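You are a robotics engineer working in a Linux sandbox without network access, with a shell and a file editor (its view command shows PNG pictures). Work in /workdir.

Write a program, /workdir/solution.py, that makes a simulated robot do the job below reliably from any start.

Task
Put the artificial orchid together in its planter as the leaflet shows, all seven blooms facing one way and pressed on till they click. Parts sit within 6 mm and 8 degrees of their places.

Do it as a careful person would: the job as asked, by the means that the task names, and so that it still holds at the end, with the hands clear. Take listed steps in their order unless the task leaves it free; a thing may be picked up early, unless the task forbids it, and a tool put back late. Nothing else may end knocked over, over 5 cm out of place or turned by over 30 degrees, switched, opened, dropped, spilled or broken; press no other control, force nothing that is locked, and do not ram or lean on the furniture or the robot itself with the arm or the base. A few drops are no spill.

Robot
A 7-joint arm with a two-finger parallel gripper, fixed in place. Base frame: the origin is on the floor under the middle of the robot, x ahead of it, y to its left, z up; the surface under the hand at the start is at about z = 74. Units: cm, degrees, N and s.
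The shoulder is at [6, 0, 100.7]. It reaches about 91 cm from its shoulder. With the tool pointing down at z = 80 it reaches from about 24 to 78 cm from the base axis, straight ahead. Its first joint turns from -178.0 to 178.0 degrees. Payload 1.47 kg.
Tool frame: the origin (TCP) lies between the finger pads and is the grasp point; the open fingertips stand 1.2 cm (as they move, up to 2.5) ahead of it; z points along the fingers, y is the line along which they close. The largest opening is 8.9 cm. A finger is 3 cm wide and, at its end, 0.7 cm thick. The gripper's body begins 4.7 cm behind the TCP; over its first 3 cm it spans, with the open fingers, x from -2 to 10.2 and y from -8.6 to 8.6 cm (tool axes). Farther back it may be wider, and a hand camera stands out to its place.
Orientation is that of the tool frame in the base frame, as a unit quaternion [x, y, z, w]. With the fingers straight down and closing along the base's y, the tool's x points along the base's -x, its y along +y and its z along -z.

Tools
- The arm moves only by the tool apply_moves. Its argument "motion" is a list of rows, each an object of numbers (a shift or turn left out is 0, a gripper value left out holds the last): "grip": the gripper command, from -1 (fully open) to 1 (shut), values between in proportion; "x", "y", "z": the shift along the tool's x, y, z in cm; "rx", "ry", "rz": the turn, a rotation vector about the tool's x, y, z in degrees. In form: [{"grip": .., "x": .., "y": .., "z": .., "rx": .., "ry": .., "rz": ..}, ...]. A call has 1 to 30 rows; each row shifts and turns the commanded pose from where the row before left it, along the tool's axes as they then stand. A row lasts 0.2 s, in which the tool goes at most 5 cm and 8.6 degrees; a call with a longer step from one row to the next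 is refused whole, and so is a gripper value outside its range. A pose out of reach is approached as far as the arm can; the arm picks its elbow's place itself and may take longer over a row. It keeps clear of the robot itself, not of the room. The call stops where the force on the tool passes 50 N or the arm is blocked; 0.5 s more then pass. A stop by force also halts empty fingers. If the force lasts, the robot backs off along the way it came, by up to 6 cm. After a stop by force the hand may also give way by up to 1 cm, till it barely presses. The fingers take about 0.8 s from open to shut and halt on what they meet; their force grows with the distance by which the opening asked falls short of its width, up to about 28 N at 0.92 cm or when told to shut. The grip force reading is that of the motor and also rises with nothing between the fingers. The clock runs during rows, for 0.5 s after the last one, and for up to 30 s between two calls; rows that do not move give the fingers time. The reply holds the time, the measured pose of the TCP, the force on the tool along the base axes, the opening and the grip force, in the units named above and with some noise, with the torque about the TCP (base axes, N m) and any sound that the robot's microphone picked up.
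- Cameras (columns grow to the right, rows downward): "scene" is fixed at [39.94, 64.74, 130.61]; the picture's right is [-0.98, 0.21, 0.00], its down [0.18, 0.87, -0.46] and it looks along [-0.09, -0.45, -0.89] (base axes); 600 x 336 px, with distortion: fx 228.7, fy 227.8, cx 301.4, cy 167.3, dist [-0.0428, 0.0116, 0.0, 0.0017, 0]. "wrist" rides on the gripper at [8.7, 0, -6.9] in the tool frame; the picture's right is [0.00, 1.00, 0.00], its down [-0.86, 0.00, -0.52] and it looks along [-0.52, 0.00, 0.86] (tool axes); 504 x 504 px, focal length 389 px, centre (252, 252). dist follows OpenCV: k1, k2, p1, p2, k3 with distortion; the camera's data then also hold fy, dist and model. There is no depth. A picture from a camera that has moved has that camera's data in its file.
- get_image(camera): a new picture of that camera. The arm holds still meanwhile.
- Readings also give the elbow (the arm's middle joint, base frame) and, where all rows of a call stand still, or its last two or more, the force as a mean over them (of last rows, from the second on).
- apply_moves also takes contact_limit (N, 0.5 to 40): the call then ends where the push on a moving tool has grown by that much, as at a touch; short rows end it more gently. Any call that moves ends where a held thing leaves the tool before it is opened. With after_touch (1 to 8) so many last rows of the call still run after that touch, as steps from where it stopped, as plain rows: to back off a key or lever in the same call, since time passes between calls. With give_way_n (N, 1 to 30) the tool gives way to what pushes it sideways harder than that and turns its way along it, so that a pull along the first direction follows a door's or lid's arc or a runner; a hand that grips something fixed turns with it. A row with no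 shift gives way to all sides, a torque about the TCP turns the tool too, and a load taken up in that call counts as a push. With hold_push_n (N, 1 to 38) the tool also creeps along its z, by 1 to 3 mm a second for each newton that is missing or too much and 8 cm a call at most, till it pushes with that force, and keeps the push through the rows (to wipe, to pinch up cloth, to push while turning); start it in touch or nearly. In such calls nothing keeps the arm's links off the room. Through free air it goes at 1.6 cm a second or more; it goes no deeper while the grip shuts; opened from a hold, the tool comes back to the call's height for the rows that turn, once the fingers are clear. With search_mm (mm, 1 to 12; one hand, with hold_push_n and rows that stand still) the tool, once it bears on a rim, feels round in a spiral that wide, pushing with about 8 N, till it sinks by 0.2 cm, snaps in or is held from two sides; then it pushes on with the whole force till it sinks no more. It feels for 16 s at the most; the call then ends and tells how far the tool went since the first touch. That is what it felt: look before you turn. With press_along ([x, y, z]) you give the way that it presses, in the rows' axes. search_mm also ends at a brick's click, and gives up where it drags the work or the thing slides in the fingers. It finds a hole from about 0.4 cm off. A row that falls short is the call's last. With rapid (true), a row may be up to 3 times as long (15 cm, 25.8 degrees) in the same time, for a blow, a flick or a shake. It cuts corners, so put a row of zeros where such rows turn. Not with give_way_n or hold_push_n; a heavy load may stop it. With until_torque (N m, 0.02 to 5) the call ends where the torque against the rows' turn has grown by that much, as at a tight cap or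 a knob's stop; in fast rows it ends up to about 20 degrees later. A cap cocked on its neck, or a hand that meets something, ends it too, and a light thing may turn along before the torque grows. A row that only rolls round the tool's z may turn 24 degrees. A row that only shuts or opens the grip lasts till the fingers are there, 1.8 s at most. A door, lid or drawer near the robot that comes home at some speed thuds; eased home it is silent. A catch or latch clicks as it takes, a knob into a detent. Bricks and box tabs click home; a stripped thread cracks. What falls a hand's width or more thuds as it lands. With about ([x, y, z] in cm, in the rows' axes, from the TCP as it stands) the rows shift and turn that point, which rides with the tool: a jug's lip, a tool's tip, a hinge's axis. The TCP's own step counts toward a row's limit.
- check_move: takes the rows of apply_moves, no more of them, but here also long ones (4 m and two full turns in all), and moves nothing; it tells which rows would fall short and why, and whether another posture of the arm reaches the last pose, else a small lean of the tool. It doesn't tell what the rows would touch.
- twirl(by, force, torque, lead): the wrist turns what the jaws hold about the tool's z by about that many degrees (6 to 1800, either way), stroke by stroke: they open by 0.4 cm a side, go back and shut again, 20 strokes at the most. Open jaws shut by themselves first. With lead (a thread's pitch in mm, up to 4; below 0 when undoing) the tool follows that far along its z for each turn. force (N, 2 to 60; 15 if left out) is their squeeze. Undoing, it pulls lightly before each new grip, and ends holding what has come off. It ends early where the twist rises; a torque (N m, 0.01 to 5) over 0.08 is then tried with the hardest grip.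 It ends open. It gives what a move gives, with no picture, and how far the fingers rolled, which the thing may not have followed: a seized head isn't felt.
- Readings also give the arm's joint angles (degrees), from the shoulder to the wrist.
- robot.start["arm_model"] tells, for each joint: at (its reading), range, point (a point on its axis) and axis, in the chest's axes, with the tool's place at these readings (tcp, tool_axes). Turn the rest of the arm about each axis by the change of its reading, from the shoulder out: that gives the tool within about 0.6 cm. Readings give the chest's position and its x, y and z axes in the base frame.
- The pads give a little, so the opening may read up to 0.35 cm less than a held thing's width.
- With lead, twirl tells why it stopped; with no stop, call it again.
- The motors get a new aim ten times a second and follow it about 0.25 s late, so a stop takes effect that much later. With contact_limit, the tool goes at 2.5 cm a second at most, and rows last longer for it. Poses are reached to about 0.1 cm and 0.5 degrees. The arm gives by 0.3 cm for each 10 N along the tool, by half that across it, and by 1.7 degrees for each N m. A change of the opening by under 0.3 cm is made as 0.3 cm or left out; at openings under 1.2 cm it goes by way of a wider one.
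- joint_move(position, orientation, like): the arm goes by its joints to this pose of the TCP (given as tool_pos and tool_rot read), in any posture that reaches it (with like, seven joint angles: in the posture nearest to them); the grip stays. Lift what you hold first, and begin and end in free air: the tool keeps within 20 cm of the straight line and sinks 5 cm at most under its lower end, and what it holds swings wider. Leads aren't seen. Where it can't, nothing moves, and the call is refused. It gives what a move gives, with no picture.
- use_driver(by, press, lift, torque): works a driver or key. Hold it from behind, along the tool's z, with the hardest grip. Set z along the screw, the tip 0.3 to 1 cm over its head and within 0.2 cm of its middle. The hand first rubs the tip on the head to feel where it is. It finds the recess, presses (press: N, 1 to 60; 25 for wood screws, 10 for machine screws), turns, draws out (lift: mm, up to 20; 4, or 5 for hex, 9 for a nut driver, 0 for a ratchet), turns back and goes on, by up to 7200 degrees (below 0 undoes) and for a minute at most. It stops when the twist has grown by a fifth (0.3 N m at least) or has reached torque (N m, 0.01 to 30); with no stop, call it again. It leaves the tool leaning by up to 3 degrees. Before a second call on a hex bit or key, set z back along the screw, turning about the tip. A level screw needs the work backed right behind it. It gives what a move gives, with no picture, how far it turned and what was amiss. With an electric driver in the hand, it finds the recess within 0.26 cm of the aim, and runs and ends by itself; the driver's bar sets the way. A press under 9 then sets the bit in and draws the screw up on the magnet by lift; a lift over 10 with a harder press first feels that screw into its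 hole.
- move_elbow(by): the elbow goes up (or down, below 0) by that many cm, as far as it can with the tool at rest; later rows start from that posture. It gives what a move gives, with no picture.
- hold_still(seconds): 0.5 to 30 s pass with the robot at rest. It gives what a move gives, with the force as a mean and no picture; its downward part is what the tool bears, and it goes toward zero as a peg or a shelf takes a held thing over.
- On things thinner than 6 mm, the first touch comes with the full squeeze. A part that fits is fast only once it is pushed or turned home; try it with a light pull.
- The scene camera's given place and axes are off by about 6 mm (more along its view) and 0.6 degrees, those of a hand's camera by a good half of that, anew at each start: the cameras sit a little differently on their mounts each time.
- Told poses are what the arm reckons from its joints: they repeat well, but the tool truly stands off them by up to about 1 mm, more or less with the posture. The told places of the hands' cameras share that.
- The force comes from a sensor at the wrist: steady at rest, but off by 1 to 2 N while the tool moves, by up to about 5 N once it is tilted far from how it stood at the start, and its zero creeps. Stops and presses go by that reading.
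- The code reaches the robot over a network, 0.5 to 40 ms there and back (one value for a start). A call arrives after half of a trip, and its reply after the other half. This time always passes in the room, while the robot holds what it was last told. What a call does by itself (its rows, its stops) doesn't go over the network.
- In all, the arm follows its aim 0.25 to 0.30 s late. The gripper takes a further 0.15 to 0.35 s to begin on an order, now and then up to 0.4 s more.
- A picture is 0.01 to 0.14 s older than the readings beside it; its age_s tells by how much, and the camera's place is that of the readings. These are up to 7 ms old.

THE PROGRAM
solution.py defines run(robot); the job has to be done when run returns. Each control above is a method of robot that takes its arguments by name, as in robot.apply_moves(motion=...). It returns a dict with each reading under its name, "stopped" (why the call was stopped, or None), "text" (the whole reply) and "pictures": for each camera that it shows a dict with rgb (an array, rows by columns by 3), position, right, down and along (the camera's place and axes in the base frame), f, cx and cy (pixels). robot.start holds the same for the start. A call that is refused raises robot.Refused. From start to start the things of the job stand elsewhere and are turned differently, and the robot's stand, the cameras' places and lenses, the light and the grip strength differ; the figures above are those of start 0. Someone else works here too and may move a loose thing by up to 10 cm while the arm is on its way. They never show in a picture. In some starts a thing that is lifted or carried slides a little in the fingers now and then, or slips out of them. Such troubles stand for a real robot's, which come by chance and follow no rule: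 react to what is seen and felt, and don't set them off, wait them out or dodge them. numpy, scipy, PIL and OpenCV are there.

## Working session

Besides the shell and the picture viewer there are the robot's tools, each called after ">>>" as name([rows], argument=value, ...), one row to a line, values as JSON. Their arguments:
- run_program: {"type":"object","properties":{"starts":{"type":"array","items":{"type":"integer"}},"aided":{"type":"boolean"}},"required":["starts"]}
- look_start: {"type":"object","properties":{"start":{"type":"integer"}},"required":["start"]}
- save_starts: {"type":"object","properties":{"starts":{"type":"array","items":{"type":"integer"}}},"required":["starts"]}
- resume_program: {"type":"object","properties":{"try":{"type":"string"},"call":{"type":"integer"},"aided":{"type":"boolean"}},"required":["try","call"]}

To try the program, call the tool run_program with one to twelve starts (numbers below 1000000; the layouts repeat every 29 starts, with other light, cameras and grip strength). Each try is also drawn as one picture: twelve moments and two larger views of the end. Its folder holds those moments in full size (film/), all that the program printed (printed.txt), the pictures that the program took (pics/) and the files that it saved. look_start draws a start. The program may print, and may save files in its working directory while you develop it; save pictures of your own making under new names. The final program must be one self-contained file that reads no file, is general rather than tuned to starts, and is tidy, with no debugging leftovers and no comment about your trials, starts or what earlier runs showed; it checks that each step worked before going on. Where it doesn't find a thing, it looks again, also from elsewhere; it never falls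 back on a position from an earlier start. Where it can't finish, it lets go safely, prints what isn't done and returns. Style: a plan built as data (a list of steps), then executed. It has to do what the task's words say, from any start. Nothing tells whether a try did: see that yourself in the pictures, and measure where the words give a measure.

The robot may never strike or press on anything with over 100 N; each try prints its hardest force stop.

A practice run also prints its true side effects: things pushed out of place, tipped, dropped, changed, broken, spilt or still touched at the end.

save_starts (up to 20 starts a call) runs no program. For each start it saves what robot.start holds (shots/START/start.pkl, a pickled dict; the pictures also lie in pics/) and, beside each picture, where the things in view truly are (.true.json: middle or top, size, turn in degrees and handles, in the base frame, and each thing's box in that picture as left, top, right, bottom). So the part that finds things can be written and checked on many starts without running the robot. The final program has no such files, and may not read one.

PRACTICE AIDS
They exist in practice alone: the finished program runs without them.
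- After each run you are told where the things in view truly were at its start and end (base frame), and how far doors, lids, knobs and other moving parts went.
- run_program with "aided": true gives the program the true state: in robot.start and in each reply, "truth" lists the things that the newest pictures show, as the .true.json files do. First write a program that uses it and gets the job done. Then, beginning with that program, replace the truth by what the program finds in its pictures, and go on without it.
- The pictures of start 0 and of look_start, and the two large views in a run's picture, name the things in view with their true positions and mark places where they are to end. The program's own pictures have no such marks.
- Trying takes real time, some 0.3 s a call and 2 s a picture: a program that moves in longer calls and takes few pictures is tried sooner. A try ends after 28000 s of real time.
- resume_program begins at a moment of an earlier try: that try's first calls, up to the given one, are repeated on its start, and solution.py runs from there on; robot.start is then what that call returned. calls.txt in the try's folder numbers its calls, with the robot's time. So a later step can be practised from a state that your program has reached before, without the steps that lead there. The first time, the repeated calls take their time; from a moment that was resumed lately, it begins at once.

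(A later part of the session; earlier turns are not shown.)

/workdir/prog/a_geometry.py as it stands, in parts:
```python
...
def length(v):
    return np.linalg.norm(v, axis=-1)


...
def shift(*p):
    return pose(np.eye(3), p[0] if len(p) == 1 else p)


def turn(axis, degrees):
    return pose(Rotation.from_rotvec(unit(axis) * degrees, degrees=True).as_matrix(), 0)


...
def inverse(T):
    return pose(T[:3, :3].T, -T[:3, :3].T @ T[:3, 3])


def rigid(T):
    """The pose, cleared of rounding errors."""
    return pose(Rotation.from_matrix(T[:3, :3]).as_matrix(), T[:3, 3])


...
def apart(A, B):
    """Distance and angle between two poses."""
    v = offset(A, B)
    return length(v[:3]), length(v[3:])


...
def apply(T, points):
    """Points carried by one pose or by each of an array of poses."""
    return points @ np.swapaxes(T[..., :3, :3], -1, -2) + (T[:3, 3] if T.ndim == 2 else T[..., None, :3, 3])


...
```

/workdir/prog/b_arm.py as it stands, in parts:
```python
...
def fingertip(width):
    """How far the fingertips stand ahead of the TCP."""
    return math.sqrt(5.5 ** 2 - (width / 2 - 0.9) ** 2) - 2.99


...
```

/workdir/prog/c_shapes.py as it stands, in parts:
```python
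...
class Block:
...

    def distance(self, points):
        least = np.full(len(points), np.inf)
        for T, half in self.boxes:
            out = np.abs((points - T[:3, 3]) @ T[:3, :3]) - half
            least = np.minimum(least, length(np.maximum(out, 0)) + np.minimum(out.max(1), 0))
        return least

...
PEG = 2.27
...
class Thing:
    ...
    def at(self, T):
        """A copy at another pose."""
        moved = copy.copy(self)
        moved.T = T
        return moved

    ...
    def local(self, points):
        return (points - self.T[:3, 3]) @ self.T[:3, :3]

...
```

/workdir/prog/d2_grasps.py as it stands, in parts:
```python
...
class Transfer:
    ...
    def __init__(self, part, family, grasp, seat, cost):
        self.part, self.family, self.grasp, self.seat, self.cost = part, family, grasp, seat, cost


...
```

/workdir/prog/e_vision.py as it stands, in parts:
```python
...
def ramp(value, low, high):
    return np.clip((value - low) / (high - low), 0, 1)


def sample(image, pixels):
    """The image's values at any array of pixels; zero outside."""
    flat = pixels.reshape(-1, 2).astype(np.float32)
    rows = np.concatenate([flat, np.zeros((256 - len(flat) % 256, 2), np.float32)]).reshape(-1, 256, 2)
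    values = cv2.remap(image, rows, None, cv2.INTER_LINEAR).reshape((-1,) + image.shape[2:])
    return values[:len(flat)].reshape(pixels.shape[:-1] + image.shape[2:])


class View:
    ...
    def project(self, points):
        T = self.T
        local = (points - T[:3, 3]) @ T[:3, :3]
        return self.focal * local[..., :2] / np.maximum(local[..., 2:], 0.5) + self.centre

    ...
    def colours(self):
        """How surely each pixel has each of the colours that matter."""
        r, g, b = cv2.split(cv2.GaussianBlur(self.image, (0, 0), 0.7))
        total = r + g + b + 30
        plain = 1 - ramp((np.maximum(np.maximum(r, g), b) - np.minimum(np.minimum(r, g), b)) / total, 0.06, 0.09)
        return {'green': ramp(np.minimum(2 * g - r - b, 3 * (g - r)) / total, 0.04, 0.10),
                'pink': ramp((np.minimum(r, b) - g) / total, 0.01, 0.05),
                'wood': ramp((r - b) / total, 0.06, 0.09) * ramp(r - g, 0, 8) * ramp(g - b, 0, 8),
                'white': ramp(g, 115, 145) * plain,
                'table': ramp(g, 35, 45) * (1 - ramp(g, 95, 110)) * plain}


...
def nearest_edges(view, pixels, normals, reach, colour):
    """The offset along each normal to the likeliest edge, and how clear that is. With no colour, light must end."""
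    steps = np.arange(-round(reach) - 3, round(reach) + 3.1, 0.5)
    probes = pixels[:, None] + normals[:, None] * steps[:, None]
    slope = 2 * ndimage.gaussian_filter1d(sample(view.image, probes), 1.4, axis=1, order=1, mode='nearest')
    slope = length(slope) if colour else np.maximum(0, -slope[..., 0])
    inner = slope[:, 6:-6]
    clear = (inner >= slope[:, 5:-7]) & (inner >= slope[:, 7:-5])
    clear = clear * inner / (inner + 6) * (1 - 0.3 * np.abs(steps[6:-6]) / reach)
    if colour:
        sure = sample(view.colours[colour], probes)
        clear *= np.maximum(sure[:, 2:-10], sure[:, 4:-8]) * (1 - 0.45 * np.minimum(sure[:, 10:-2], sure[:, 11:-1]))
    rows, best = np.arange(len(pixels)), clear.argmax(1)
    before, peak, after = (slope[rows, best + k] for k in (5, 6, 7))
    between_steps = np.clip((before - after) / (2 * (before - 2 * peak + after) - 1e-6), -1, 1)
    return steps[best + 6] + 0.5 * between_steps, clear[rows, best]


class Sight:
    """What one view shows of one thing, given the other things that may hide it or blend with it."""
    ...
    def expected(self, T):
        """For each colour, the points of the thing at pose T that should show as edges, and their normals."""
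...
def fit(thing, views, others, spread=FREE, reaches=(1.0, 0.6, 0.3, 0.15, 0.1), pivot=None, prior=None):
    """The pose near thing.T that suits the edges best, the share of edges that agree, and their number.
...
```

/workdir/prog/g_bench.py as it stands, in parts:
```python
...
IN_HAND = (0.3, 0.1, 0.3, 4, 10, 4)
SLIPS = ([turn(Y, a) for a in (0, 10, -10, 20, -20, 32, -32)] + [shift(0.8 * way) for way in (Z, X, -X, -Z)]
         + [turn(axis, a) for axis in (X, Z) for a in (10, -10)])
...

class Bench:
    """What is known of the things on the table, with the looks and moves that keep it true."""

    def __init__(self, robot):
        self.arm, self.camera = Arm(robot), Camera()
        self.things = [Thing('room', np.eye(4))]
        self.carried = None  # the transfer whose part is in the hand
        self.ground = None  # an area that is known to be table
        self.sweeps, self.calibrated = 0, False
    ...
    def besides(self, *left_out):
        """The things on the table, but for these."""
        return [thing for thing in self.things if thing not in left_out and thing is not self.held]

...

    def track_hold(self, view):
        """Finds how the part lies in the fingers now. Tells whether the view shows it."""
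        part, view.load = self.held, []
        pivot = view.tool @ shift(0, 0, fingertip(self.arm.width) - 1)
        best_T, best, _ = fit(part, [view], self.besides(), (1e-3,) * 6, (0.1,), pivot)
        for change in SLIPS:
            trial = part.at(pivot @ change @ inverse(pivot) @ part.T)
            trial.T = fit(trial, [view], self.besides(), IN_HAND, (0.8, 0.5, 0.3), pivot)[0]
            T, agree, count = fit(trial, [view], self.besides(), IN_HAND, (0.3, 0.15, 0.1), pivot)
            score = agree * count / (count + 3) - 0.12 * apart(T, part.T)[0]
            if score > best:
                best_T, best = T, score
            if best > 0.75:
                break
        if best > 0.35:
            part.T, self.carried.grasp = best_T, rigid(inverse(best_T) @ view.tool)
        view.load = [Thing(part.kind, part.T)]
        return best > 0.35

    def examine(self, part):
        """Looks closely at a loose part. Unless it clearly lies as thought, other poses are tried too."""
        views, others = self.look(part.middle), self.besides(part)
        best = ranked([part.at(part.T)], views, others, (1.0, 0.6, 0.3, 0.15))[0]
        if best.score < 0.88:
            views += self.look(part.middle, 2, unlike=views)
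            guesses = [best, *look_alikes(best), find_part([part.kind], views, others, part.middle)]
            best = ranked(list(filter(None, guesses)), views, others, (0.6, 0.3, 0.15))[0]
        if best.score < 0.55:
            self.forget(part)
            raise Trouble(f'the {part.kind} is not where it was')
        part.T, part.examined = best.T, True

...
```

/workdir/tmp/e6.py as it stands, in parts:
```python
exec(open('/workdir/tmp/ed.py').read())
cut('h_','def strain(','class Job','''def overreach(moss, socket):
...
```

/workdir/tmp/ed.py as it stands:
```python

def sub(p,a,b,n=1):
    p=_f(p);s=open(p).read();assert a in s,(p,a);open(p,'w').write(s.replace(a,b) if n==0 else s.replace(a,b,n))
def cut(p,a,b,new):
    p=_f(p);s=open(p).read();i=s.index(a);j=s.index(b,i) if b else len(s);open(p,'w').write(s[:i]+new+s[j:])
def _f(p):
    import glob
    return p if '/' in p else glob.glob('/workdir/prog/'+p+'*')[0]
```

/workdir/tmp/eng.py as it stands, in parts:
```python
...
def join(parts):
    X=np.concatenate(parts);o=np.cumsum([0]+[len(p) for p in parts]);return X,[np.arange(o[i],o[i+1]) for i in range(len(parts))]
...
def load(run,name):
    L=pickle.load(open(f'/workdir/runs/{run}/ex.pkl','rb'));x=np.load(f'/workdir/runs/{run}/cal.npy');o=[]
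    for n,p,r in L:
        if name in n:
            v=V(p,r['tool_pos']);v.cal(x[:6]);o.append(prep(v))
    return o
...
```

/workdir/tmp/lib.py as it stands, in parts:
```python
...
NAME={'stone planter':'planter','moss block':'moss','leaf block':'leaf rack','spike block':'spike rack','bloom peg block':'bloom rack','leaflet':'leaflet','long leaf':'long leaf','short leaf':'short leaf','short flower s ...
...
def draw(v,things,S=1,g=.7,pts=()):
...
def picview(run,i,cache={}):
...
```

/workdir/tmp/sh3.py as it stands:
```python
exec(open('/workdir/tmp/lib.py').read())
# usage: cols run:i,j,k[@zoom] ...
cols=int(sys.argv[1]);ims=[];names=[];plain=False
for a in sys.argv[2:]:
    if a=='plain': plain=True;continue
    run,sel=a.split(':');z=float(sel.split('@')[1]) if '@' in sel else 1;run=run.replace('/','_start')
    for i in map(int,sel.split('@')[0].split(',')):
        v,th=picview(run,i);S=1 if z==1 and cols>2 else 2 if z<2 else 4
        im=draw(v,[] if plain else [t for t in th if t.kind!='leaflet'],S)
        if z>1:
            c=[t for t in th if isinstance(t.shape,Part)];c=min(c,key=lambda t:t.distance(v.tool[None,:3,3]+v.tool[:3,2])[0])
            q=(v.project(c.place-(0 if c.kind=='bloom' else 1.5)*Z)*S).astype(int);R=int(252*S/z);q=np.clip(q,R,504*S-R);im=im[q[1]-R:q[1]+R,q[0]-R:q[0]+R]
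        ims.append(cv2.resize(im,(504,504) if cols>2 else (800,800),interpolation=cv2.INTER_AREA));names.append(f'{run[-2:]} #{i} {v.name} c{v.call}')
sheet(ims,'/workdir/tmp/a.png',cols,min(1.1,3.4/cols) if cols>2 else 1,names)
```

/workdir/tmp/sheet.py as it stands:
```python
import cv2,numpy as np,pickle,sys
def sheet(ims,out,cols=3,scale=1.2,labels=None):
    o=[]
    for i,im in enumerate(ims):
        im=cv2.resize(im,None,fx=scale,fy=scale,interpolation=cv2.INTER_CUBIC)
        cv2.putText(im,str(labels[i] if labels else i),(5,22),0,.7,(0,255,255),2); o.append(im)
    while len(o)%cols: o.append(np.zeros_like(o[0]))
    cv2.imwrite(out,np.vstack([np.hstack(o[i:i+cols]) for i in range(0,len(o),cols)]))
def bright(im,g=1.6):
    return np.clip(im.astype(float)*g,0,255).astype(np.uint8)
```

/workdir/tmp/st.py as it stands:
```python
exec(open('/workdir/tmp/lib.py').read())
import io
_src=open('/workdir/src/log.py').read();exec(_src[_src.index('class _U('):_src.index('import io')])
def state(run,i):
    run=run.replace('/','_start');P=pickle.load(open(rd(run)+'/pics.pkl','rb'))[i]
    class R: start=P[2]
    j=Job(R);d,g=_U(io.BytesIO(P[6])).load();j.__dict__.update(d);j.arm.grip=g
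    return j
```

```bash
cd /workdir && cat > tmp/h3.py <<'E'
exec(open('/workdir/tmp/lib.py').read())
R=sum((pickle.load(open('/workdir/tmp/h2_%d.pkl'%k,'rb')) for k in (0,1)),[])
print(len(R),'mean s',np.mean([r[-1] for r in R]))
def plug(T,kind): return apply(T,np.array([0,0,-PEG if kind!='bloom' else 0]))
def rule_old(r):
    T0=r[3];C=r[6];best=C[0];b=C[0][1]
    for c in C[1:]:
        s=c[1]*c[2]/(c[2]+3)-0.12*apart(c[0],T0)[0]
        if s>b: best,b=c,s
        if b>.75: break
    return best
def mk(pen,cap,exit,cw):
    def rule(r):
        T0=r[3];C=r[6];n0=max(C[0][2],1)
        def sc(c): return c[1]*(c[2]/max(x[2] for x in C))**cw-min(cap,pen*apart(c[0],T0)[0])
        best=max(C[:2],key=sc)
        if best[1]>=exit: return best
        return max(C,key=sc)
    return rule
rules={'old':rule_old}
for pen,cap,exit,cw in [(.12,9,.93,0),(.12,.04,.93,0),(.12,.06,.93,0),(.12,.06,.93,.15),(.12,.06,.93,.3),(.12,.04,.93,.15),(.12,.08,.93,.15),(.05,.06,.93,.15),(.12,.06,.9,.15),(0,0,.93,0)]: rules[str((pen,cap,exit,cw))]=mk(pen,cap,exit,cw)
for n,f in rules.items():
    out=[]
    for sort in ('leaf','spike','bloom'):
        E=np.array([f(r)[3] for r in R if r[2].endswith(sort)]);E=E[np.isfinite(E)]
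        out.append('%s n%d mean %.3f >.4:%d >.7:%d'%(sort,len(E),E.mean(),(E>.4).sum(),(E>.7).sum()))
    print(n.ljust(28),' | '.join(out))
f=mk(.12,.06,.93,.15)
for r in R:
    b=f(r);o=rule_old(r);m=min(r[6],key=lambda c:c[3])
    if b[3]>.4 or o[3]>.4: print(r[0][:3]+'/'+r[0][-2:],r[1],r[2][:11],'old %.2f/%d e%.1f'%o[1:],'new %.2f/%d e%.1f'%b[1:],'min %.2f/%d e%.1f'%m[1:])
E
python tmp/h3.py
```

```text
261 mean s 0.7327854222264784
old                          leaf n189 mean 0.900 >.4:68 >.7:58 | spike n55 mean 0.628 >.4:25 >.7:17 | bloom n17 mean 0.273 >.4:4 >.7:0
(0.12, 9, 0.93, 0)           leaf n189 mean 0.898 >.4:69 >.7:58 | spike n55 mean 0.628 >.4:25 >.7:17 | bloom n17 mean 0.268 >.4:3 >.7:0
(0.12, 0.04, 0.93, 0)        leaf n189 mean 0.857 >.4:74 >.7:60 | spike n55 mean 0.508 >.4:19 >.7:9 | bloom n17 mean 0.268 >.4:3 >.7:0
(0.12, 0.06, 0.93, 0)        leaf n189 mean 0.844 >.4:71 >.7:59 | spike n55 mean 0.508 >.4:19 >.7:9 | bloom n17 mean 0.268 >.4:3 >.7:0
(0.12, 0.06, 0.93, 0.15)     leaf n189 mean 0.841 >.4:71 >.7:59 | spike n55 mean 0.495 >.4:20 >.7:8 | bloom n17 mean 0.267 >.4:3 >.7:0
(0.12, 0.06, 0.93, 0.3)      leaf n189 mean 0.850 >.4:71 >.7:59 | spike n55 mean 0.489 >.4:19 >.7:8 | bloom n17 mean 0.268 >.4:4 >.7:0
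(0.12, 0.04, 0.93, 0.15)     leaf n189 mean 0.854 >.4:74 >.7:60 | spike n55 mean 0.495 >.4:20 >.7:8 | bloom n17 mean 0.267 >.4:3 >.7:0
(0.12, 0.08, 0.93, 0.15)     leaf n189 mean 0.839 >.4:69 >.7:59 | spike n55 mean 0.495 >.4:20 >.7:8 | bloom n17 mean 0.267 >.4:3 >.7:0
(0.05, 0.06, 0.93, 0.15)     leaf n189 mean 0.861 >.4:74 >.7:59 | spike n55 mean 0.495 >.4:20 >.7:8 | bloom n17 mean 0.284 >.4:4 >.7:0
(0.12, 0.06, 0.9, 0.15)      leaf n189 mean 0.839 >.4:70 >.7:59 | spike n55 mean 0.495 >.4:20 >.7:8 | bloom n17 mean 0.267 >.4:3 >.7:0
(0, 0, 0.93, 0)              leaf n189 mean 0.864 >.4:76 >.7:59 | spike n55 mean 0.511 >.4:18 >.7:9 | bloom n17 mean 0.268 >.4:5 >.7:0
035/29 97 tall spike old 0.85/73 e0.5 new 0.91/80 e0.4 min 0.91/80 e0.4
035/29 99 tall spike old 0.88/73 e0.6 new 0.88/73 e0.6 min 0.41/80 e0.4
035/33 24 long leaf old 0.59/251 e0.6 new 0.59/251 e0.6 min 0.59/239 e0.4
035/57 95 tall spike old 0.86/236 e0.8 new 0.96/249 e0.2 min 0.92/230 e0.2
036/32 58 short leaf old 0.65/191 e0.0 new 0.72/187 e0.6 min 0.65/191 e0.0
036/32 64 short spike old 0.93/141 e0.4 new 0.94/141 e0.4 min 0.78/142 e0.1
036/32 102 bloom old 0.72/47 e0.5 new 0.74/46 e0.5 min 0.67/46 e0.1
036/32 104 bloom old 0.72/46 e0.5 new 0.72/46 e0.5 min 0.68/44 e0.2
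036/32 106 bloom old 0.47/45 e0.4 new 0.49/45 e0.4 min 0.44/43 e0.2
036/36 33 long leaf old 0.41/269 e1.2 new 0.41/269 e1.2 min 0.30/267 e0.5
036/36 35 long leaf old 0.46/259 e0.6 new 0.46/259 e0.6 min 0.46/259 e0.6
036/36 37 long leaf old 0.42/246 e1.2 new 0.45/247 e0.8 min 0.40/268 e0.7
036/36 39 long leaf old 0.40/233 e1.3 new 0.41/261 e2.3 min 0.40/233 e1.3
036/36 41 long leaf old 0.50/228 e1.6 new 0.50/228 e1.6 min 0.35/237 e0.6
036/36 52 long leaf old 0.19/212 e2.5 new 0.24/203 e2.6 min 0.18/170 e2.4
036/36 54 long leaf old 0.17/224 e2.4 new 0.29/186 e3.1 min 0.27/148 e2.0
036/36 56 long leaf old 0.20/237 e2.4 new 0.25/194 e2.8 min 0.20/237 e2.4
036/36 58 long leaf old 0.20/183 e2.6 new 0.37/197 e2.8 min 0.13/213 e2.3
036/36 60 long leaf old 0.17/214 e2.2 new 0.43/198 e3.1 min 0.13/182 e2.2
036/36 71 long leaf old 0.17/208 e2.7 new 0.27/165 e4.1 min 0.16/171 e2.0
036/36 73 long leaf old 0.25/244 e2.3 new 0.27/187 e2.8 min 0.20/152 e2.2
036/36 75 long leaf old 0.31/199 e3.5 new 0.48/174 e1.6 min 0.48/174 e1.6
036/36 77 long leaf old 0.28/183 e2.5 new 0.61/180 e1.9 min 0.13/192 e1.7
036/36 79 long leaf old 0.17/200 e1.9 new 0.57/169 e1.8 min 0.57/169 e1.8
036/36 81 long leaf old 0.15/199 e1.6 new 0.45/183 e1.8 min 0.15/199 e1.6
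036/36 83 long leaf old 0.29/160 e2.3 new 0.56/163 e1.9 min 0.56/163 e1.9
036/36 85 long leaf old 0.08/240 e2.7 new 0.53/180 e1.8 min 0.17/188 e1.8
036/36 87 long leaf old 0.19/205 e2.5 new 0.56/165 e1.9 min 0.16/171 e1.7
036/36 89 long leaf old 0.25/165 e2.2 new 0.49/181 e1.8 min 0.13/218 e1.7
036/36 100 long leaf old 0.73/123 e2.6 new 0.73/123 e2.6 min 0.73/123 e2.6
036/36 102 long leaf old 0.69/117 e2.6 new 0.69/117 e2.6 min 0.69/117 e2.6
036/36 104 long leaf old 0.66/125 e2.7 new 0.66/125 e2.7 min 0.66/125 e2.7
036/36 106 long leaf old 0.29/190 e3.8 new 0.56/158 e2.9 min 0.13/190 e2.9
036/36 108 long leaf old 0.70/128 e2.5 new 0.70/128 e2.5 min 0.70/128 e2.5
036/36 110 long leaf old 0.30/196 e3.7 new 0.59/193 e3.3 min 0.05/148 e2.6
036/36 112 long leaf old 0.21/240 e3.5 new 0.68/127 e2.4 min 0.68/127 e2.4
036/36 114 long leaf old 0.20/230 e3.5 new 0.60/125 e2.7 min 0.07/143 e2.6
036/36 116 long leaf old 0.50/216 e3.7 new 0.61/159 e2.5 min 0.61/159 e2.5
036/39 38 long leaf old 0.74/130 e0.5 new 0.74/130 e0.5 min 0.68/135 e0.1
036/40 63 short leaf old 0.76/189 e0.4 new 0.76/189 e0.4 min 0.66/190 e0.1
036/41 46 short leaf old 0.91/164 e0.2 new 0.96/161 e0.5 min 0.87/163 e0.1
036/41 48 short leaf old 0.57/209 e0.4 new 0.57/209 e0.4 min 0.42/179 e0.2
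036/41 90 tall spike old 0.88/187 e1.8 new 0.88/187 e1.8 min 0.74/215 e0.6
036/41 92 tall spike old 0.86/187 e1.7 new 0.86/187 e1.7 min 0.70/206 e0.6
036/41 94 tall spike old 0.86/187 e1.8 new 0.86/187 e1.8 min 0.74/213 e0.5
036/41 104 tall spike old 0.74/187 e1.2 new 0.84/188 e0.4 min 0.84/188 e0.4
036/41 106 tall spike old 0.75/187 e1.2 new 0.85/190 e0.2 min 0.85/190 e0.2
036/41 108 tall spike old 0.83/166 e1.8 new 0.83/166 e1.8 min 0.75/173 e1.0
036/41 110 tall spike old 0.86/162 e1.9 new 0.86/162 e1.9 min 0.78/214 e0.7
036/41 121 tall spike old 0.76/170 e0.9 new 0.84/183 e0.5 min 0.83/182 e0.2
035/29 96 tall spike old 0.86/73 e0.5 new 0.89/72 e0.5 min 0.90/72 e0.2
035/29 98 tall spike old 0.86/73 e0.6 new 0.89/71 e0.7 min 0.15/48 e0.2
035/29 100 tall spike old 0.85/71 e0.6 new 0.85/71 e0.6 min 0.15/52 e0.4
035/33 23 long leaf old 0.75/245 e0.5 new 0.75/245 e0.5 min 0.69/252 e0.3
035/33 25 long leaf old 0.59/251 e0.7 new 0.59/251 e0.7 min 0.58/243 e0.5
036/31 54 short leaf old 0.86/177 e1.0 new 0.91/182 e0.9 min 0.91/181 e0.0
036/32 105 bloom old 0.52/46 e0.4 new 0.52/46 e0.4 min 0.44/45 e0.1
036/36 32 long leaf old 0.55/237 e0.7 new 0.55/237 e0.7 min 0.41/174 e0.3
036/36 34 long leaf old 0.46/196 e0.7 new 0.53/201 e0.8 min 0.52/197 e0.7
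036/36 36 long leaf old 0.53/190 e1.0 new 0.53/190 e1.0 min 0.18/221 e0.7
036/36 38 long leaf old 0.53/189 e2.8 new 0.55/150 e0.9 min 0.48/161 e0.8
036/36 40 long leaf old 0.47/223 e1.1 new 0.47/223 e1.1 min 0.47/223 e1.1
036/36 51 long leaf old 0.25/188 e2.4 new 0.29/182 e3.8 min 0.05/142 e2.0
036/36 53 long leaf old 0.21/234 e2.5 new 0.27/214 e2.8 min 0.21/234 e2.5
036/36 55 long leaf old 0.20/225 e2.2 new 0.27/191 e2.7 min 0.20/225 e2.2
036/36 57 long leaf old 0.20/214 e1.9 new 0.26/224 e3.2 min 0.20/214 e1.9
036/36 59 long leaf old 0.20/221 e1.9 new 0.27/222 e3.0 min 0.20/221 e1.9
036/36 61 long leaf old 0.21/203 e2.6 new 0.30/181 e2.7 min 0.20/224 e1.9
036/36 72 long leaf old 0.22/222 e2.7 new 0.44/207 e2.9 min 0.09/154 e2.4
036/36 74 long leaf old 0.06/232 e2.7 new 0.44/170 e1.9 min 0.13/184 e1.8
036/36 76 long leaf old 0.07/240 e2.7 new 0.55/154 e2.3 min 0.12/200 e2.2
036/36 78 long leaf old 0.31/172 e2.3 new 0.50/179 e1.8 min 0.16/176 e1.6
036/36 80 long leaf old 0.67/139 e2.4 new 0.67/139 e2.4 min 0.13/205 e1.9
036/36 82 long leaf old 0.34/178 e2.2 new 0.39/160 e1.9 min 0.12/187 e1.6
036/36 84 long leaf old 0.07/240 e2.7 new 0.53/178 e2.0 min 0.53/178 e2.0
036/36 86 long leaf old 0.23/166 e2.2 new 0.51/166 e1.8 min 0.51/166 e1.8
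036/36 88 long leaf old 0.69/134 e2.1 new 0.69/134 e2.1 min 0.17/205 e2.1
036/36 99 long leaf old 0.20/174 e3.4 new 0.66/127 e2.7 min 0.19/187 e2.6
036/36 101 long leaf old 0.30/207 e4.5 new 0.58/136 e2.6 min 0.58/136 e2.6
036/36 103 long leaf old 0.16/230 e3.7 new 0.62/115 e2.8 min 0.62/115 e2.8
036/36 105 long leaf old 0.21/205 e3.1 new 0.67/125 e2.5 min 0.67/125 e2.5
036/36 107 long leaf old 0.20/230 e3.6 new 0.64/111 e2.8 min 0.25/213 e2.5
036/36 109 long leaf old 0.69/127 e2.7 new 0.69/127 e2.7 min 0.69/127 e2.7
036/36 111 long leaf old 0.21/228 e3.6 new 0.66/122 e2.7 min 0.66/122 e2.7
036/36 113 long leaf old 0.19/240 e3.5 new 0.63/133 e2.6 min 0.63/133 e2.6
036/36 115 long leaf old 0.40/211 e3.6 new 0.62/145 e2.8 min 0.19/180 e2.5
036/36 117 long leaf old 0.22/240 e3.5 new 0.60/155 e2.8 min 0.60/155 e2.8
036/40 64 short leaf old 0.74/189 e0.2 new 0.77/192 e0.4 min 0.66/188 e0.2
036/40 80 short spike old 0.87/104 e0.4 new 0.92/106 e0.5 min 0.31/124 e0.1
036/41 47 short leaf old 0.62/207 e0.5 new 0.62/207 e0.5 min 0.47/173 e0.2
036/41 49 short leaf old 0.59/213 e0.6 new 0.59/213 e0.6 min 0.54/202 e0.5
036/41 66 short spike old 0.86/79 e0.2 new 0.86/83 e0.6 min 0.84/79 e0.1
036/41 89 tall spike old 0.80/182 e1.7 new 0.91/199 e0.1 min 0.91/199 e0.1
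036/41 91 tall spike old 0.83/187 e1.7 new 0.83/187 e1.7 min 0.75/192 e0.4
036/41 93 tall spike old 0.79/187 e1.8 new 0.79/187 e1.8 min 0.71/210 e0.5
036/41 103 tall spike old 0.72/187 e1.2 new 0.86/187 e0.3 min 0.69/219 e0.3
036/41 105 tall spike old 0.76/187 e1.2 new 0.88/190 e0.2 min 0.88/190 e0.2
036/41 107 tall spike old 0.76/177 e1.6 new 0.85/185 e0.5 min 0.85/188 e0.3
036/41 109 tall spike old 0.81/163 e1.8 new 0.81/163 e1.8 min 0.71/216 e0.6
036/41 120 tall spike old 0.79/175 e0.9 new 0.84/181 e0.6 min 0.80/178 e0.3
036/41 122 tall spike old 0.82/178 e0.5 new 0.87/181 e0.4 min 0.87/181 e0.4
```

```bash
cd /workdir && python tmp/sh3.py 3 036/36:31,55,80,100 036/41:90,47
```

```text
(no output)
```

View /workdir/tmp/a.png

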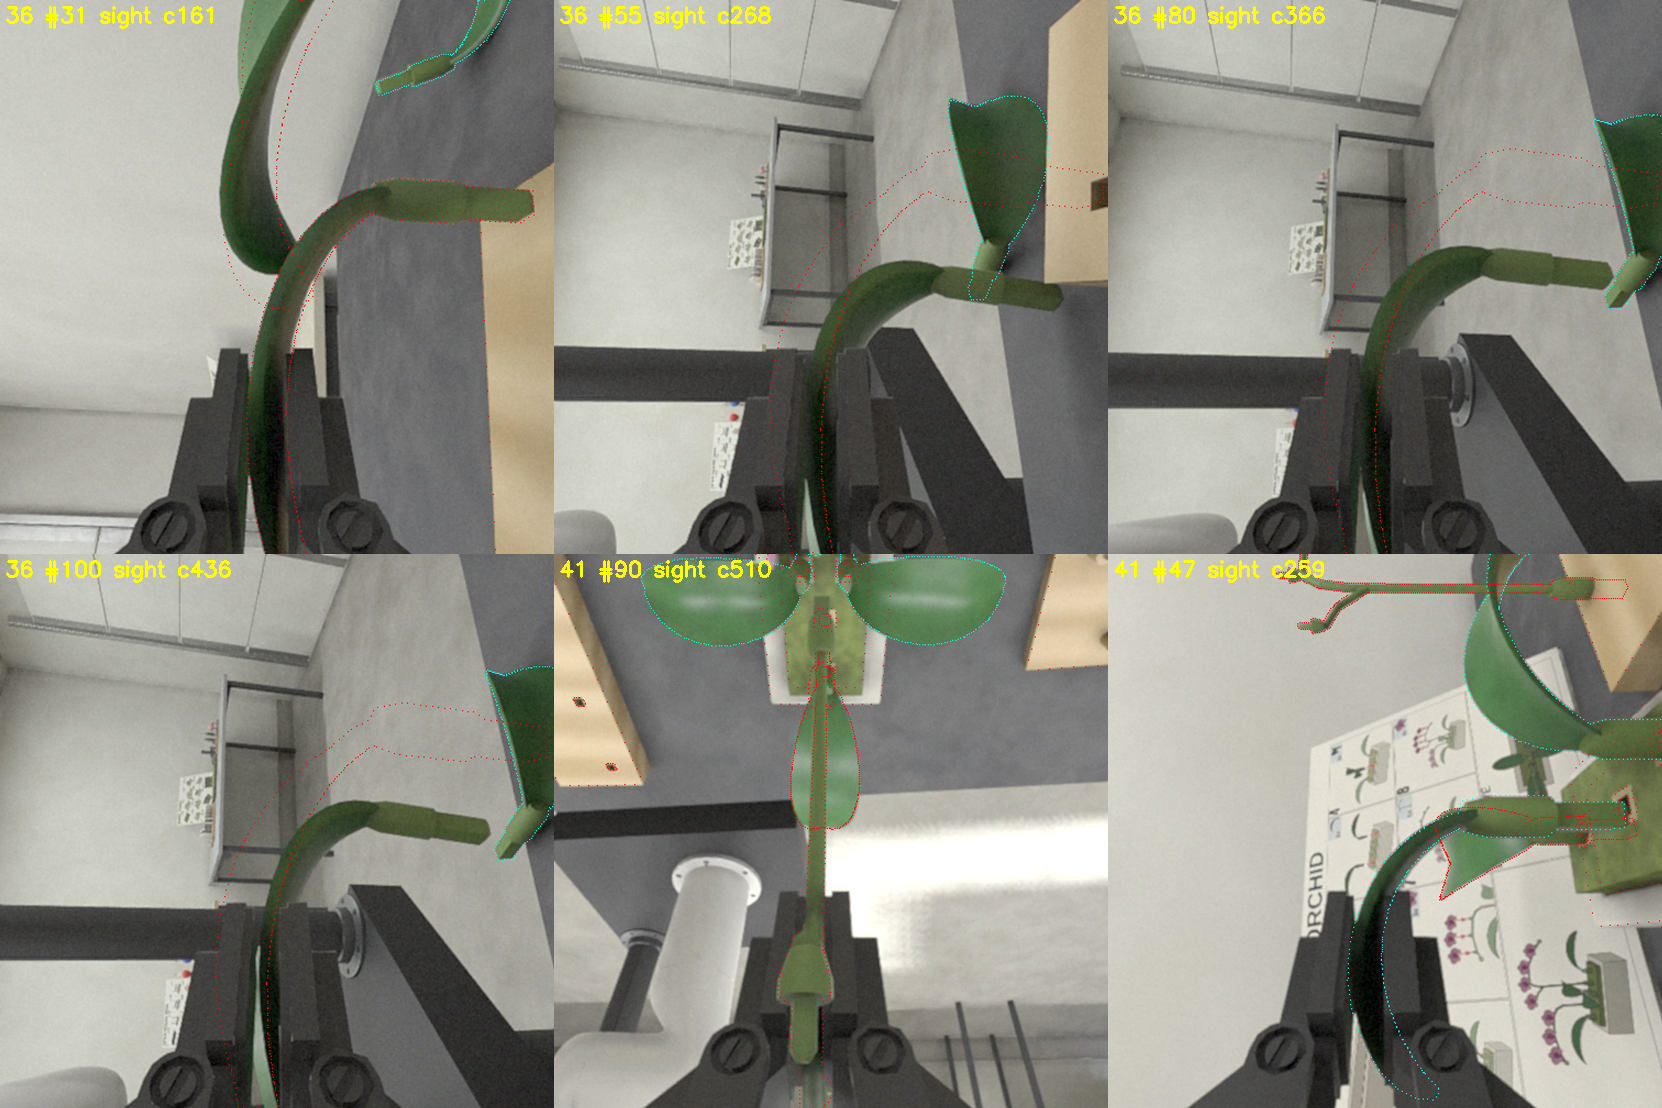

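```bash
cd /workdir && cat > tmp/e1.py <<'E'
exec(open('/workdir/tmp/ed.py').read())
cut('g_','SLIPS = (','ASIDE =','')
cut('g_','    def track_hold(','    def examine(','''    def track_hold(self, view):
        """Finds how the part lies in the fingers now. Tells whether the view shows it."""
        part, others, view.load = self.held, self.besides(), []
        pivot = view.tool @ shift(0, 0, fingertip(self.arm.width) - 1)
        found = [fit(part, [view], others, (1e-3,) * 6, (0.1,), pivot)]
        for T, most, enough in ((part.T, 0, 0.96), (part.T, 35, 0.7), (view.tool @ inverse(self.carried.planned), 120, 0)):
            for guess in slipped(part.at(T), pivot, most):
                guess.T = fit(guess, [view], others, IN_HAND, (0.8, 0.5, 0.3), pivot)[0]
                found.append(fit(guess, [view], others, IN_HAND, (0.3, 0.15, 0.1), pivot))
            most_edges = max(count for _, _, count in found) + 1
            scores = [agree * (count / most_edges) ** 0.2 - min(0.06, 0.12 * apart(T, part.T)[0])
                      for T, agree, count in found]
            if max(scores) > enough:
                break
        if max(scores) > 0.35:
            part.T = found[np.argmax(scores)][0]
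            self.carried.grasp = rigid(inverse(part.T) @ view.tool)
        view.load = [Thing(part.kind, part.T)]
        return max(scores) > 0.35

''')
sub('g_','''class Bench:''','''def slipped(part, pivot, most):
    """Copies of a held part as it may lie after a slip between the pads, turned by so many degrees at most."""
    step = min(12, np.degrees(1.1 / length(apply(part.T, part.shape.hull) - pivot[:3, 3]).max()))
    slips = [turn(Y, step * n) for n in range(-int(most / step), int(most / step) + 1)]
    if most:
        slips += [turn(axis, a) for axis in (X, Z) for a in (10, -10, 20, -20)]
        slips += [shift(size * way) for way in (X, Z) for size in (0.8, -0.8, 1.6, -1.6)]
    return [part.at(pivot @ slip @ inverse(pivot) @ part.T) for slip in slips]


class Bench:''')
sub('d2',"        self.part, self.family, self.grasp, self.seat, self.cost = part, family, grasp, seat, cost\n","        self.part, self.family, self.seat, self.cost = part, family, seat, cost\n        self.planned = self.grasp = grasp\n")
E
python tmp/e1.py
cat > tmp/h4.py <<'E'
import sys,re
exec(open('/workdir/tmp/st.py').read())
R0=sum((pickle.load(open('/workdir/tmp/h2_%d.pkl'%k,'rb')) for k in (0,1)),[])
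R0.sort(key=lambda r:r[:2]);R=[]
for r in R0[int(sys.argv[1])::2]:
    run,i=r[:2]
    if run=='036_start36' and i>56 and i%7: continue
    j=state(run,i);v=picview(run,i)[0];t=j.held;t.T=r[3];j.carried.grasp=inverse(t.T)@v.tool
    k=i
    while state(run,k-1).held: k-=1
    j.carried.planned=state(run,k).carried.grasp
    t0=time.time();ok=j.track_hold(v);c0=(t.shape.hull.min(0)+t.shape.hull.max(0))/2
    D=[apply(t.T,c0)-x['centre'] for x in v.truth if NAME.get(x['name'])==t.kind]
    R.append((run,i,t.kind,r[5],min(length(D)) if D else np.nan,ok,time.time()-t0,length(t.place-r[4][:3,3]),t.T))
pickle.dump(R,open('/workdir/tmp/h4_%s.pkl'%sys.argv[1],'wb'))
E
cat > tmp/h5.py <<'E'
import pickle,numpy as np
R=sorted(sum((pickle.load(open('/workdir/tmp/h4_%d.pkl'%k,'rb')) for k in (0,1)),[]),key=lambda r:r[:2])
print(len(R),np.mean([r[6] for r in R]),max(r[6] for r in R))
print(' | '.join('%s/%s:%d %s %.1f>%.1f d%.1f%s'%(r[0][1:3],r[0][-2:],r[1],r[2].split()[-1][0],r[3],r[4],r[7],'' if r[5] else ' F') for r in R if r[7]>.35 or r[4]>.5))
E
export OMP_NUM_THREADS=1 OPENBLAS_NUM_THREADS=1; (python tmp/h4.py 0 & python tmp/h4.py 1; wait); python tmp/h5.py
```

```text
222 2.1204985251297823 5.4947991371154785
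35/29:98 s 0.6>0.6 d0.0 | 35/29:99 s 0.6>0.6 d0.0 | 35/29:100 s 0.6>0.6 d0.0 | 35/33:23 l 0.3>0.5 d0.0 | 35/57:49 l 0.2>0.6 d0.5 | 35/57:95 s 0.8>0.2 d1.0 | 36/31:54 l 1.0>1.0 d0.0 | 36/32:58 l 0.0>0.6 d0.7 | 36/32:102 b 0.5>0.5 d0.0 | 36/32:104 b 0.5>0.5 d0.0 | 36/36:31 l 0.1>3.9 d11.2 | 36/36:32 l 0.7>0.7 d0.0 | 36/36:33 l 0.7>0.3 d1.1 | 36/36:34 l 0.7>3.3 d10.1 | 36/36:35 l 0.6>3.5 d11.1 | 36/36:36 l 1.0>4.2 d11.8 | 36/36:37 l 1.1>0.1 d1.5 | 36/36:38 l 2.8>0.9 d2.5 | 36/36:39 l 2.8>0.1 d1.6 | 36/36:40 l 1.1>0.4 d1.7 | 36/36:41 l 1.6>0.3 d1.1 | 36/36:51 l 2.9>0.9 d6.0 | 36/36:52 l 2.9>0.7 d6.3 | 36/36:53 l 2.9>0.8 d6.1 | 36/36:54 l 2.8>0.6 d6.2 | 36/36:55 l 2.8>0.7 d6.1 | 36/36:56 l 2.7>0.7 d5.9 | 36/36:77 l 2.7>0.5 d5.7 | 36/36:84 l 2.7>0.4 d5.6 | 36/36:105 l 3.6>0.5 d6.0 | 36/36:112 l 3.5>0.5 d5.8 | 36/37:87 l 0.2>0.3 d0.4 | 36/39:65 l 0.1>0.3 d0.4 | 36/40:66 l 0.2>0.5 d0.8 | 36/41:49 l 0.6>0.6 d0.0 | 36/41:63 s 0.2>1.1 d0.1 | 36/41:89 s 1.7>0.1 d2.6 | 36/41:90 s 1.8>0.2 d2.6 | 36/41:91 s 1.7>0.1 d2.6 | 36/41:92 s 1.7>1.7 d0.0 | 36/41:93 s 1.8>0.1 d2.6 | 36/41:94 s 1.8>0.2 d2.6 | 36/41:103 s 1.2>0.2 d1.7 | 36/41:104 s 1.2>0.3 d1.7 | 36/41:105 s 1.2>0.2 d1.7 | 36/41:106 s 1.2>0.1 d1.7 | 36/41:107 s 1.6>0.2 d2.3 | 36/41:108 s 1.8>1.8 d0.0 | 36/41:109 s 1.8>0.2 d2.4 | 36/41:110 s 1.9>0.3 d2.5 | 36/41:120 s 0.9>0.5 d1.0 | 36/41:121 s 0.9>0.2 d1.0 | 36/41:122 s 0.5>0.3 d0.5
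```

```bash
cd /workdir && cat > tmp/h6.py <<'E'
import sys
exec(open('/workdir/tmp/st.py').read())
R={(r[0][:3]+'/'+r[0][-2:],r[1]):r for k in (0,1) for r in pickle.load(open('/workdir/tmp/h4_%d.pkl'%k,'rb'))}
ims=[]
for a in sys.argv[1:]:
    run,i=a.split(':');i=int(i);r=R[run,i];v,th=picview(r[0],i);j=state(run,i);t=j.held
    im=draw(v,[],1,.55)
    for T,col in ((t.T,(0,0,255)),(r[8],(255,255,0))):
        for c,p,n in Sight(v,t,[]).expected(T):
            for q in v.project(apply(T,p)): cv2.circle(im,(int(q[0]+.5),int(q[1]+.5)),0,col,-1)
    cv2.putText(im,a,(5,20),0,.6,(0,255,255),2);ims.append(im)
while len(ims)%3: ims.append(ims[0]*0)
cv2.imwrite('/workdir/tmp/a.png',cv2.resize(np.vstack([np.hstack(ims[k:k+3]) for k in range(0,len(ims),3)]),None,fx=1.15,fy=1.15))
E
python tmp/h6.py 036/32:58 036/40:66 035/57:49 036/41:63 036/41:92 036/32:104
```

```text
(no output)
```

View /workdir/tmp/a.png

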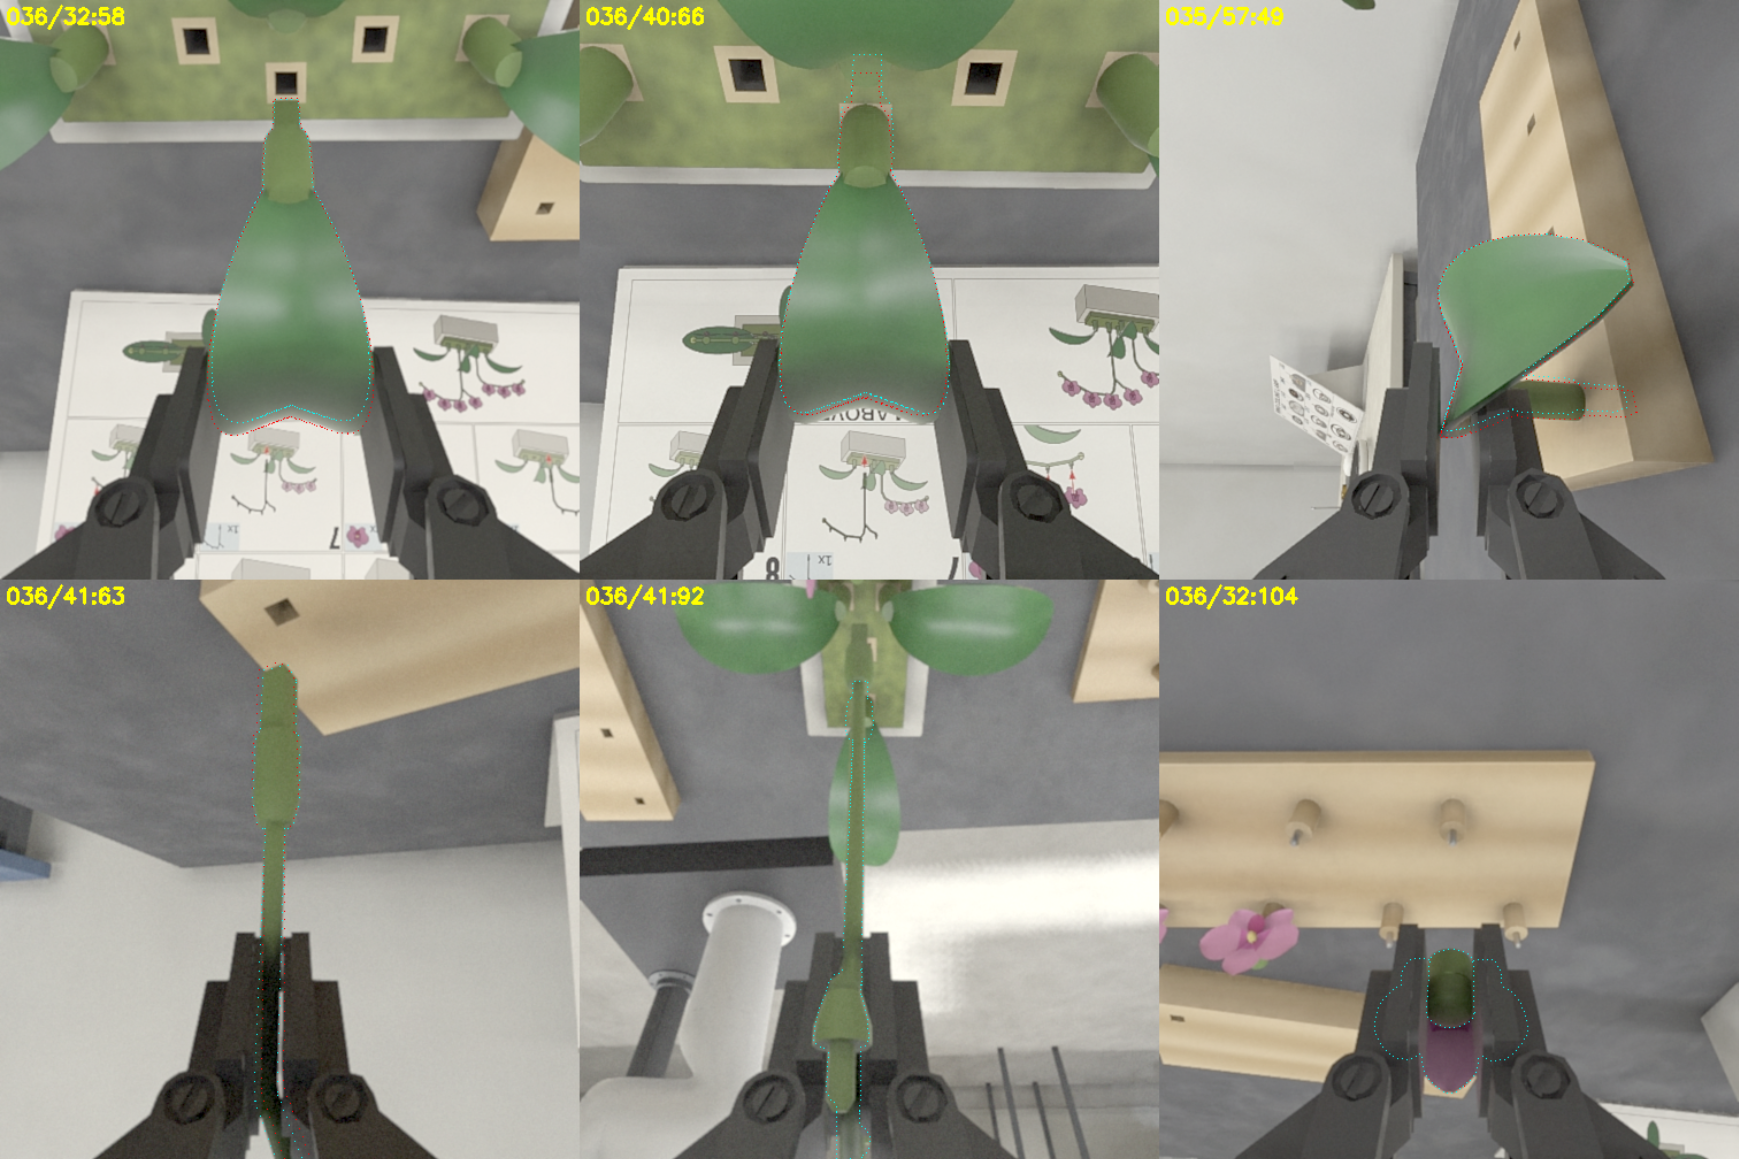

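```bash
cd /workdir && cat > tmp/e1.py <<'E'
exec(open('/workdir/tmp/ed.py').read())
sub('g_','''            most_edges = max(count for _, _, count in found) + 1
            scores = [agree * (count / most_edges) ** 0.2 - min(0.06, 0.12 * apart(T, part.T)[0])
                      for T, agree, count in found]
''','''            agree, count, moved = np.array([(agree, count, apart(T, part.T)[0]) for T, agree, count in found]).T
            scores = agree * (count / (count.max() + 1)) ** 0.3 - np.interp(moved, (0, 0.7, 3, 20), (0, 0.085, 0.085, 0.5))
''')
sub('g_','(part.T, 0, 0.96), (part.T, 35, 0.7)','(part.T, 0, 0.96), (part.T, 35, 0.55)')
E
python tmp/e1.py; export OMP_NUM_THREADS=1 OPENBLAS_NUM_THREADS=1; (python tmp/h4.py 0 & python tmp/h4.py 1; wait); python tmp/h5.py
python - <<'E'
exec(open('/workdir/tmp/st.py').read())
for run,i,pts in (('036_start41',47,[(238,420),(240,380),(225,400)]),('035_start57',49,[(260,360),(280,340)]),('036_start41',63,[(232,400),(232,450)]),('036_start36',55,[(245,420),(250,350)])):
    v=picview(run,i)[0];b=cv2.GaussianBlur(v.image,(0,0),1)
    print([b[y,x].round().tolist() for x,y in pts],'finger',b[420,180].round(),b[420,320].round())
E
```

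```text
222 1.7577776586687244 5.021298408508301
35/29:98 s 0.6>0.6 d0.0 | 35/29:99 s 0.6>0.6 d0.0 | 35/29:100 s 0.6>0.6 d0.0 | 35/33:23 l 0.3>0.5 d0.0 | 35/57:95 s 0.8>0.2 d1.0 | 36/31:54 l 1.0>1.0 d0.0 | 36/32:102 b 0.5>0.5 d0.0 | 36/32:104 b 0.5>0.5 d0.0 | 36/36:32 l 0.7>0.7 d0.0 | 36/36:33 l 0.7>0.3 d1.1 | 36/36:34 l 0.7>1.3 d1.6 | 36/36:35 l 0.6>0.2 d0.5 | 36/36:36 l 1.0>0.6 d1.0 | 36/36:37 l 1.1>0.1 d1.5 | 36/36:38 l 2.8>2.8 d0.0 | 36/36:39 l 2.8>0.1 d1.6 | 36/36:40 l 1.1>0.6 d1.0 | 36/36:41 l 1.6>0.3 d1.1 | 36/36:51 l 2.9>0.9 d6.0 | 36/36:52 l 2.9>0.7 d6.3 | 36/36:53 l 2.9>0.8 d6.1 | 36/36:54 l 2.8>0.6 d6.2 | 36/36:55 l 2.8>0.7 d6.1 | 36/36:56 l 2.7>0.7 d5.9 | 36/36:77 l 2.7>0.5 d5.7 | 36/36:84 l 2.7>0.4 d5.6 | 36/36:105 l 3.6>0.5 d6.0 | 36/36:112 l 3.5>0.5 d5.8 | 36/37:87 l 0.2>0.3 d0.4 | 36/39:65 l 0.1>0.3 d0.4 | 36/41:49 l 0.6>0.6 d0.0 | 36/41:63 s 0.2>1.1 d0.1 | 36/41:89 s 1.7>0.1 d2.6 | 36/41:90 s 1.8>1.8 d0.0 | 36/41:91 s 1.7>0.1 d2.6 | 36/41:92 s 1.7>1.7 d0.0 | 36/41:93 s 1.8>0.1 d2.6 | 36/41:94 s 1.8>1.8 d0.0 | 36/41:103 s 1.2>0.2 d1.7 | 36/41:104 s 1.2>0.3 d1.7 | 36/41:105 s 1.2>0.2 d1.7 | 36/41:106 s 1.2>0.1 d1.7 | 36/41:107 s 1.6>0.2 d2.3 | 36/41:108 s 1.8>1.7 d0.1 | 36/41:109 s 1.8>0.2 d2.4 | 36/41:110 s 1.9>0.3 d2.5 | 36/41:120 s 0.9>0.5 d1.0 | 36/41:121 s 0.9>0.2 d1.0 | 36/41:122 s 0.5>0.3 d0.5
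[[2.0, 4.0, 2.0], [2.0, 4.0, 3.0], [5.0, 7.0, 5.0]] finger [32. 32. 33.] [210. 205. 190.]
[[34.0, 51.0, 30.0], [55.0, 86.0, 49.0]] finger [10. 10. 10.] [19. 18. 18.]
[[2.0, 2.0, 1.0], [6.0, 8.0, 4.0]] finger [13. 12.  9.] [160. 158. 147.]
[[3.0, 6.0, 1.0], [26.0, 29.0, 21.0]] finger [38. 38. 36.] [65. 65. 64.]
```

```bash
cd /workdir && cat > tmp/e1.py <<'E'
exec(open('/workdir/tmp/ed.py').read())
sub('g_','''[(agree, count, apart(T, part.T)[0]) for T, agree, count in found]).T''','''[(agree, count, part.away(T)) for T, agree, count in found]).T''')
sub('g_','(0, 0.7, 3, 20), (0, 0.085, 0.085, 0.5)','(0, 0.8, 4, 20), (0, 0.08, 0.08, 0.45)')
sub('c_','''    def distance(self, points):
        return self.shape.distance(self.local(points))
''','''    def away(self, T):
        """By how much its farthest point would move if it took pose T."""
        return length(apply(T, self.shape.hull) - apply(self.T, self.shape.hull)).max()

    def distance(self, points):
        return self.shape.distance(self.local(points))
''')
sub('e_',"""                'white': ramp(g, 115, 145) * plain,
""","""                'black': 1 - ramp(r + g + b, 18, 32),
                'white': ramp(g, 115, 145) * plain,
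""")
sub('e_',"""        sure = sample(view.colours[colour], probes)
""","""        sure = np.maximum(sample(view.colours[colour], probes), 0.8 * sample(view.colours['black'], probes))
""")
E
python tmp/e1.py; export OMP_NUM_THREADS=1 OPENBLAS_NUM_THREADS=1; (python tmp/h4.py 0 & python tmp/h4.py 1; wait); python tmp/h5.py
```

```text
222 1.9427581155622327 5.756402015686035
35/29:65 l 0.1>0.4 d0.5 | 35/29:98 s 0.6>0.6 d0.0 | 35/29:99 s 0.6>0.6 d0.0 | 35/29:100 s 0.6>0.6 d0.0 | 35/33:25 l 0.7>0.7 d0.0 | 35/33:26 l 0.4>0.6 d0.1 | 35/57:49 l 0.2>0.6 d0.5 | 35/57:95 s 0.8>0.3 d1.0 | 36/31:54 l 1.0>1.0 d0.1 | 36/32:58 l 0.0>0.6 d0.7 | 36/32:96 b 0.2>0.1 d0.4 | 36/32:104 b 0.5>0.5 d0.0 | 36/36:33 l 0.7>0.2 d1.0 | 36/36:34 l 0.7>0.8 d1.3 | 36/36:35 l 0.6>0.3 d1.0 | 36/36:36 l 1.0>0.2 d1.3 | 36/36:37 l 1.1>0.4 d1.5 | 36/36:38 l 2.8>0.3 d2.5 | 36/36:39 l 2.8>0.1 d1.5 | 36/36:40 l 1.1>0.2 d1.4 | 36/36:41 l 1.6>0.3 d1.1 | 36/36:51 l 2.9>1.0 d6.0 | 36/36:52 l 2.9>0.7 d6.3 | 36/36:53 l 2.9>0.8 d6.1 | 36/36:54 l 2.8>0.6 d6.2 | 36/36:55 l 2.8>0.7 d6.1 | 36/36:56 l 2.7>0.7 d5.9 | 36/36:77 l 2.7>0.5 d5.7 | 36/36:84 l 2.7>0.4 d5.6 | 36/36:105 l 3.6>0.5 d6.0 | 36/36:112 l 3.5>0.5 d5.8 | 36/37:87 l 0.2>0.3 d0.4 | 36/40:64 l 0.2>0.4 d0.6 | 36/41:49 l 0.6>0.5 d0.1 | 36/41:89 s 1.7>0.1 d2.6 | 36/41:90 s 1.8>1.8 d0.0 | 36/41:91 s 1.7>0.1 d2.6 | 36/41:92 s 1.7>1.7 d0.0 | 36/41:93 s 1.8>0.1 d2.6 | 36/41:94 s 1.8>1.8 d0.0 | 36/41:103 s 1.2>0.2 d1.7 | 36/41:104 s 1.2>0.1 d1.7 | 36/41:105 s 1.2>0.3 d1.7 | 36/41:106 s 1.2>0.1 d1.7 | 36/41:107 s 1.6>0.1 d2.3 | 36/41:108 s 1.8>1.7 d0.1 | 36/41:109 s 1.8>0.3 d2.4 | 36/41:110 s 1.9>1.9 d0.0 | 36/41:120 s 0.9>0.4 d1.0 | 36/41:121 s 0.9>0.3 d1.0 | 36/41:122 s 0.5>0.3 d0.5
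```

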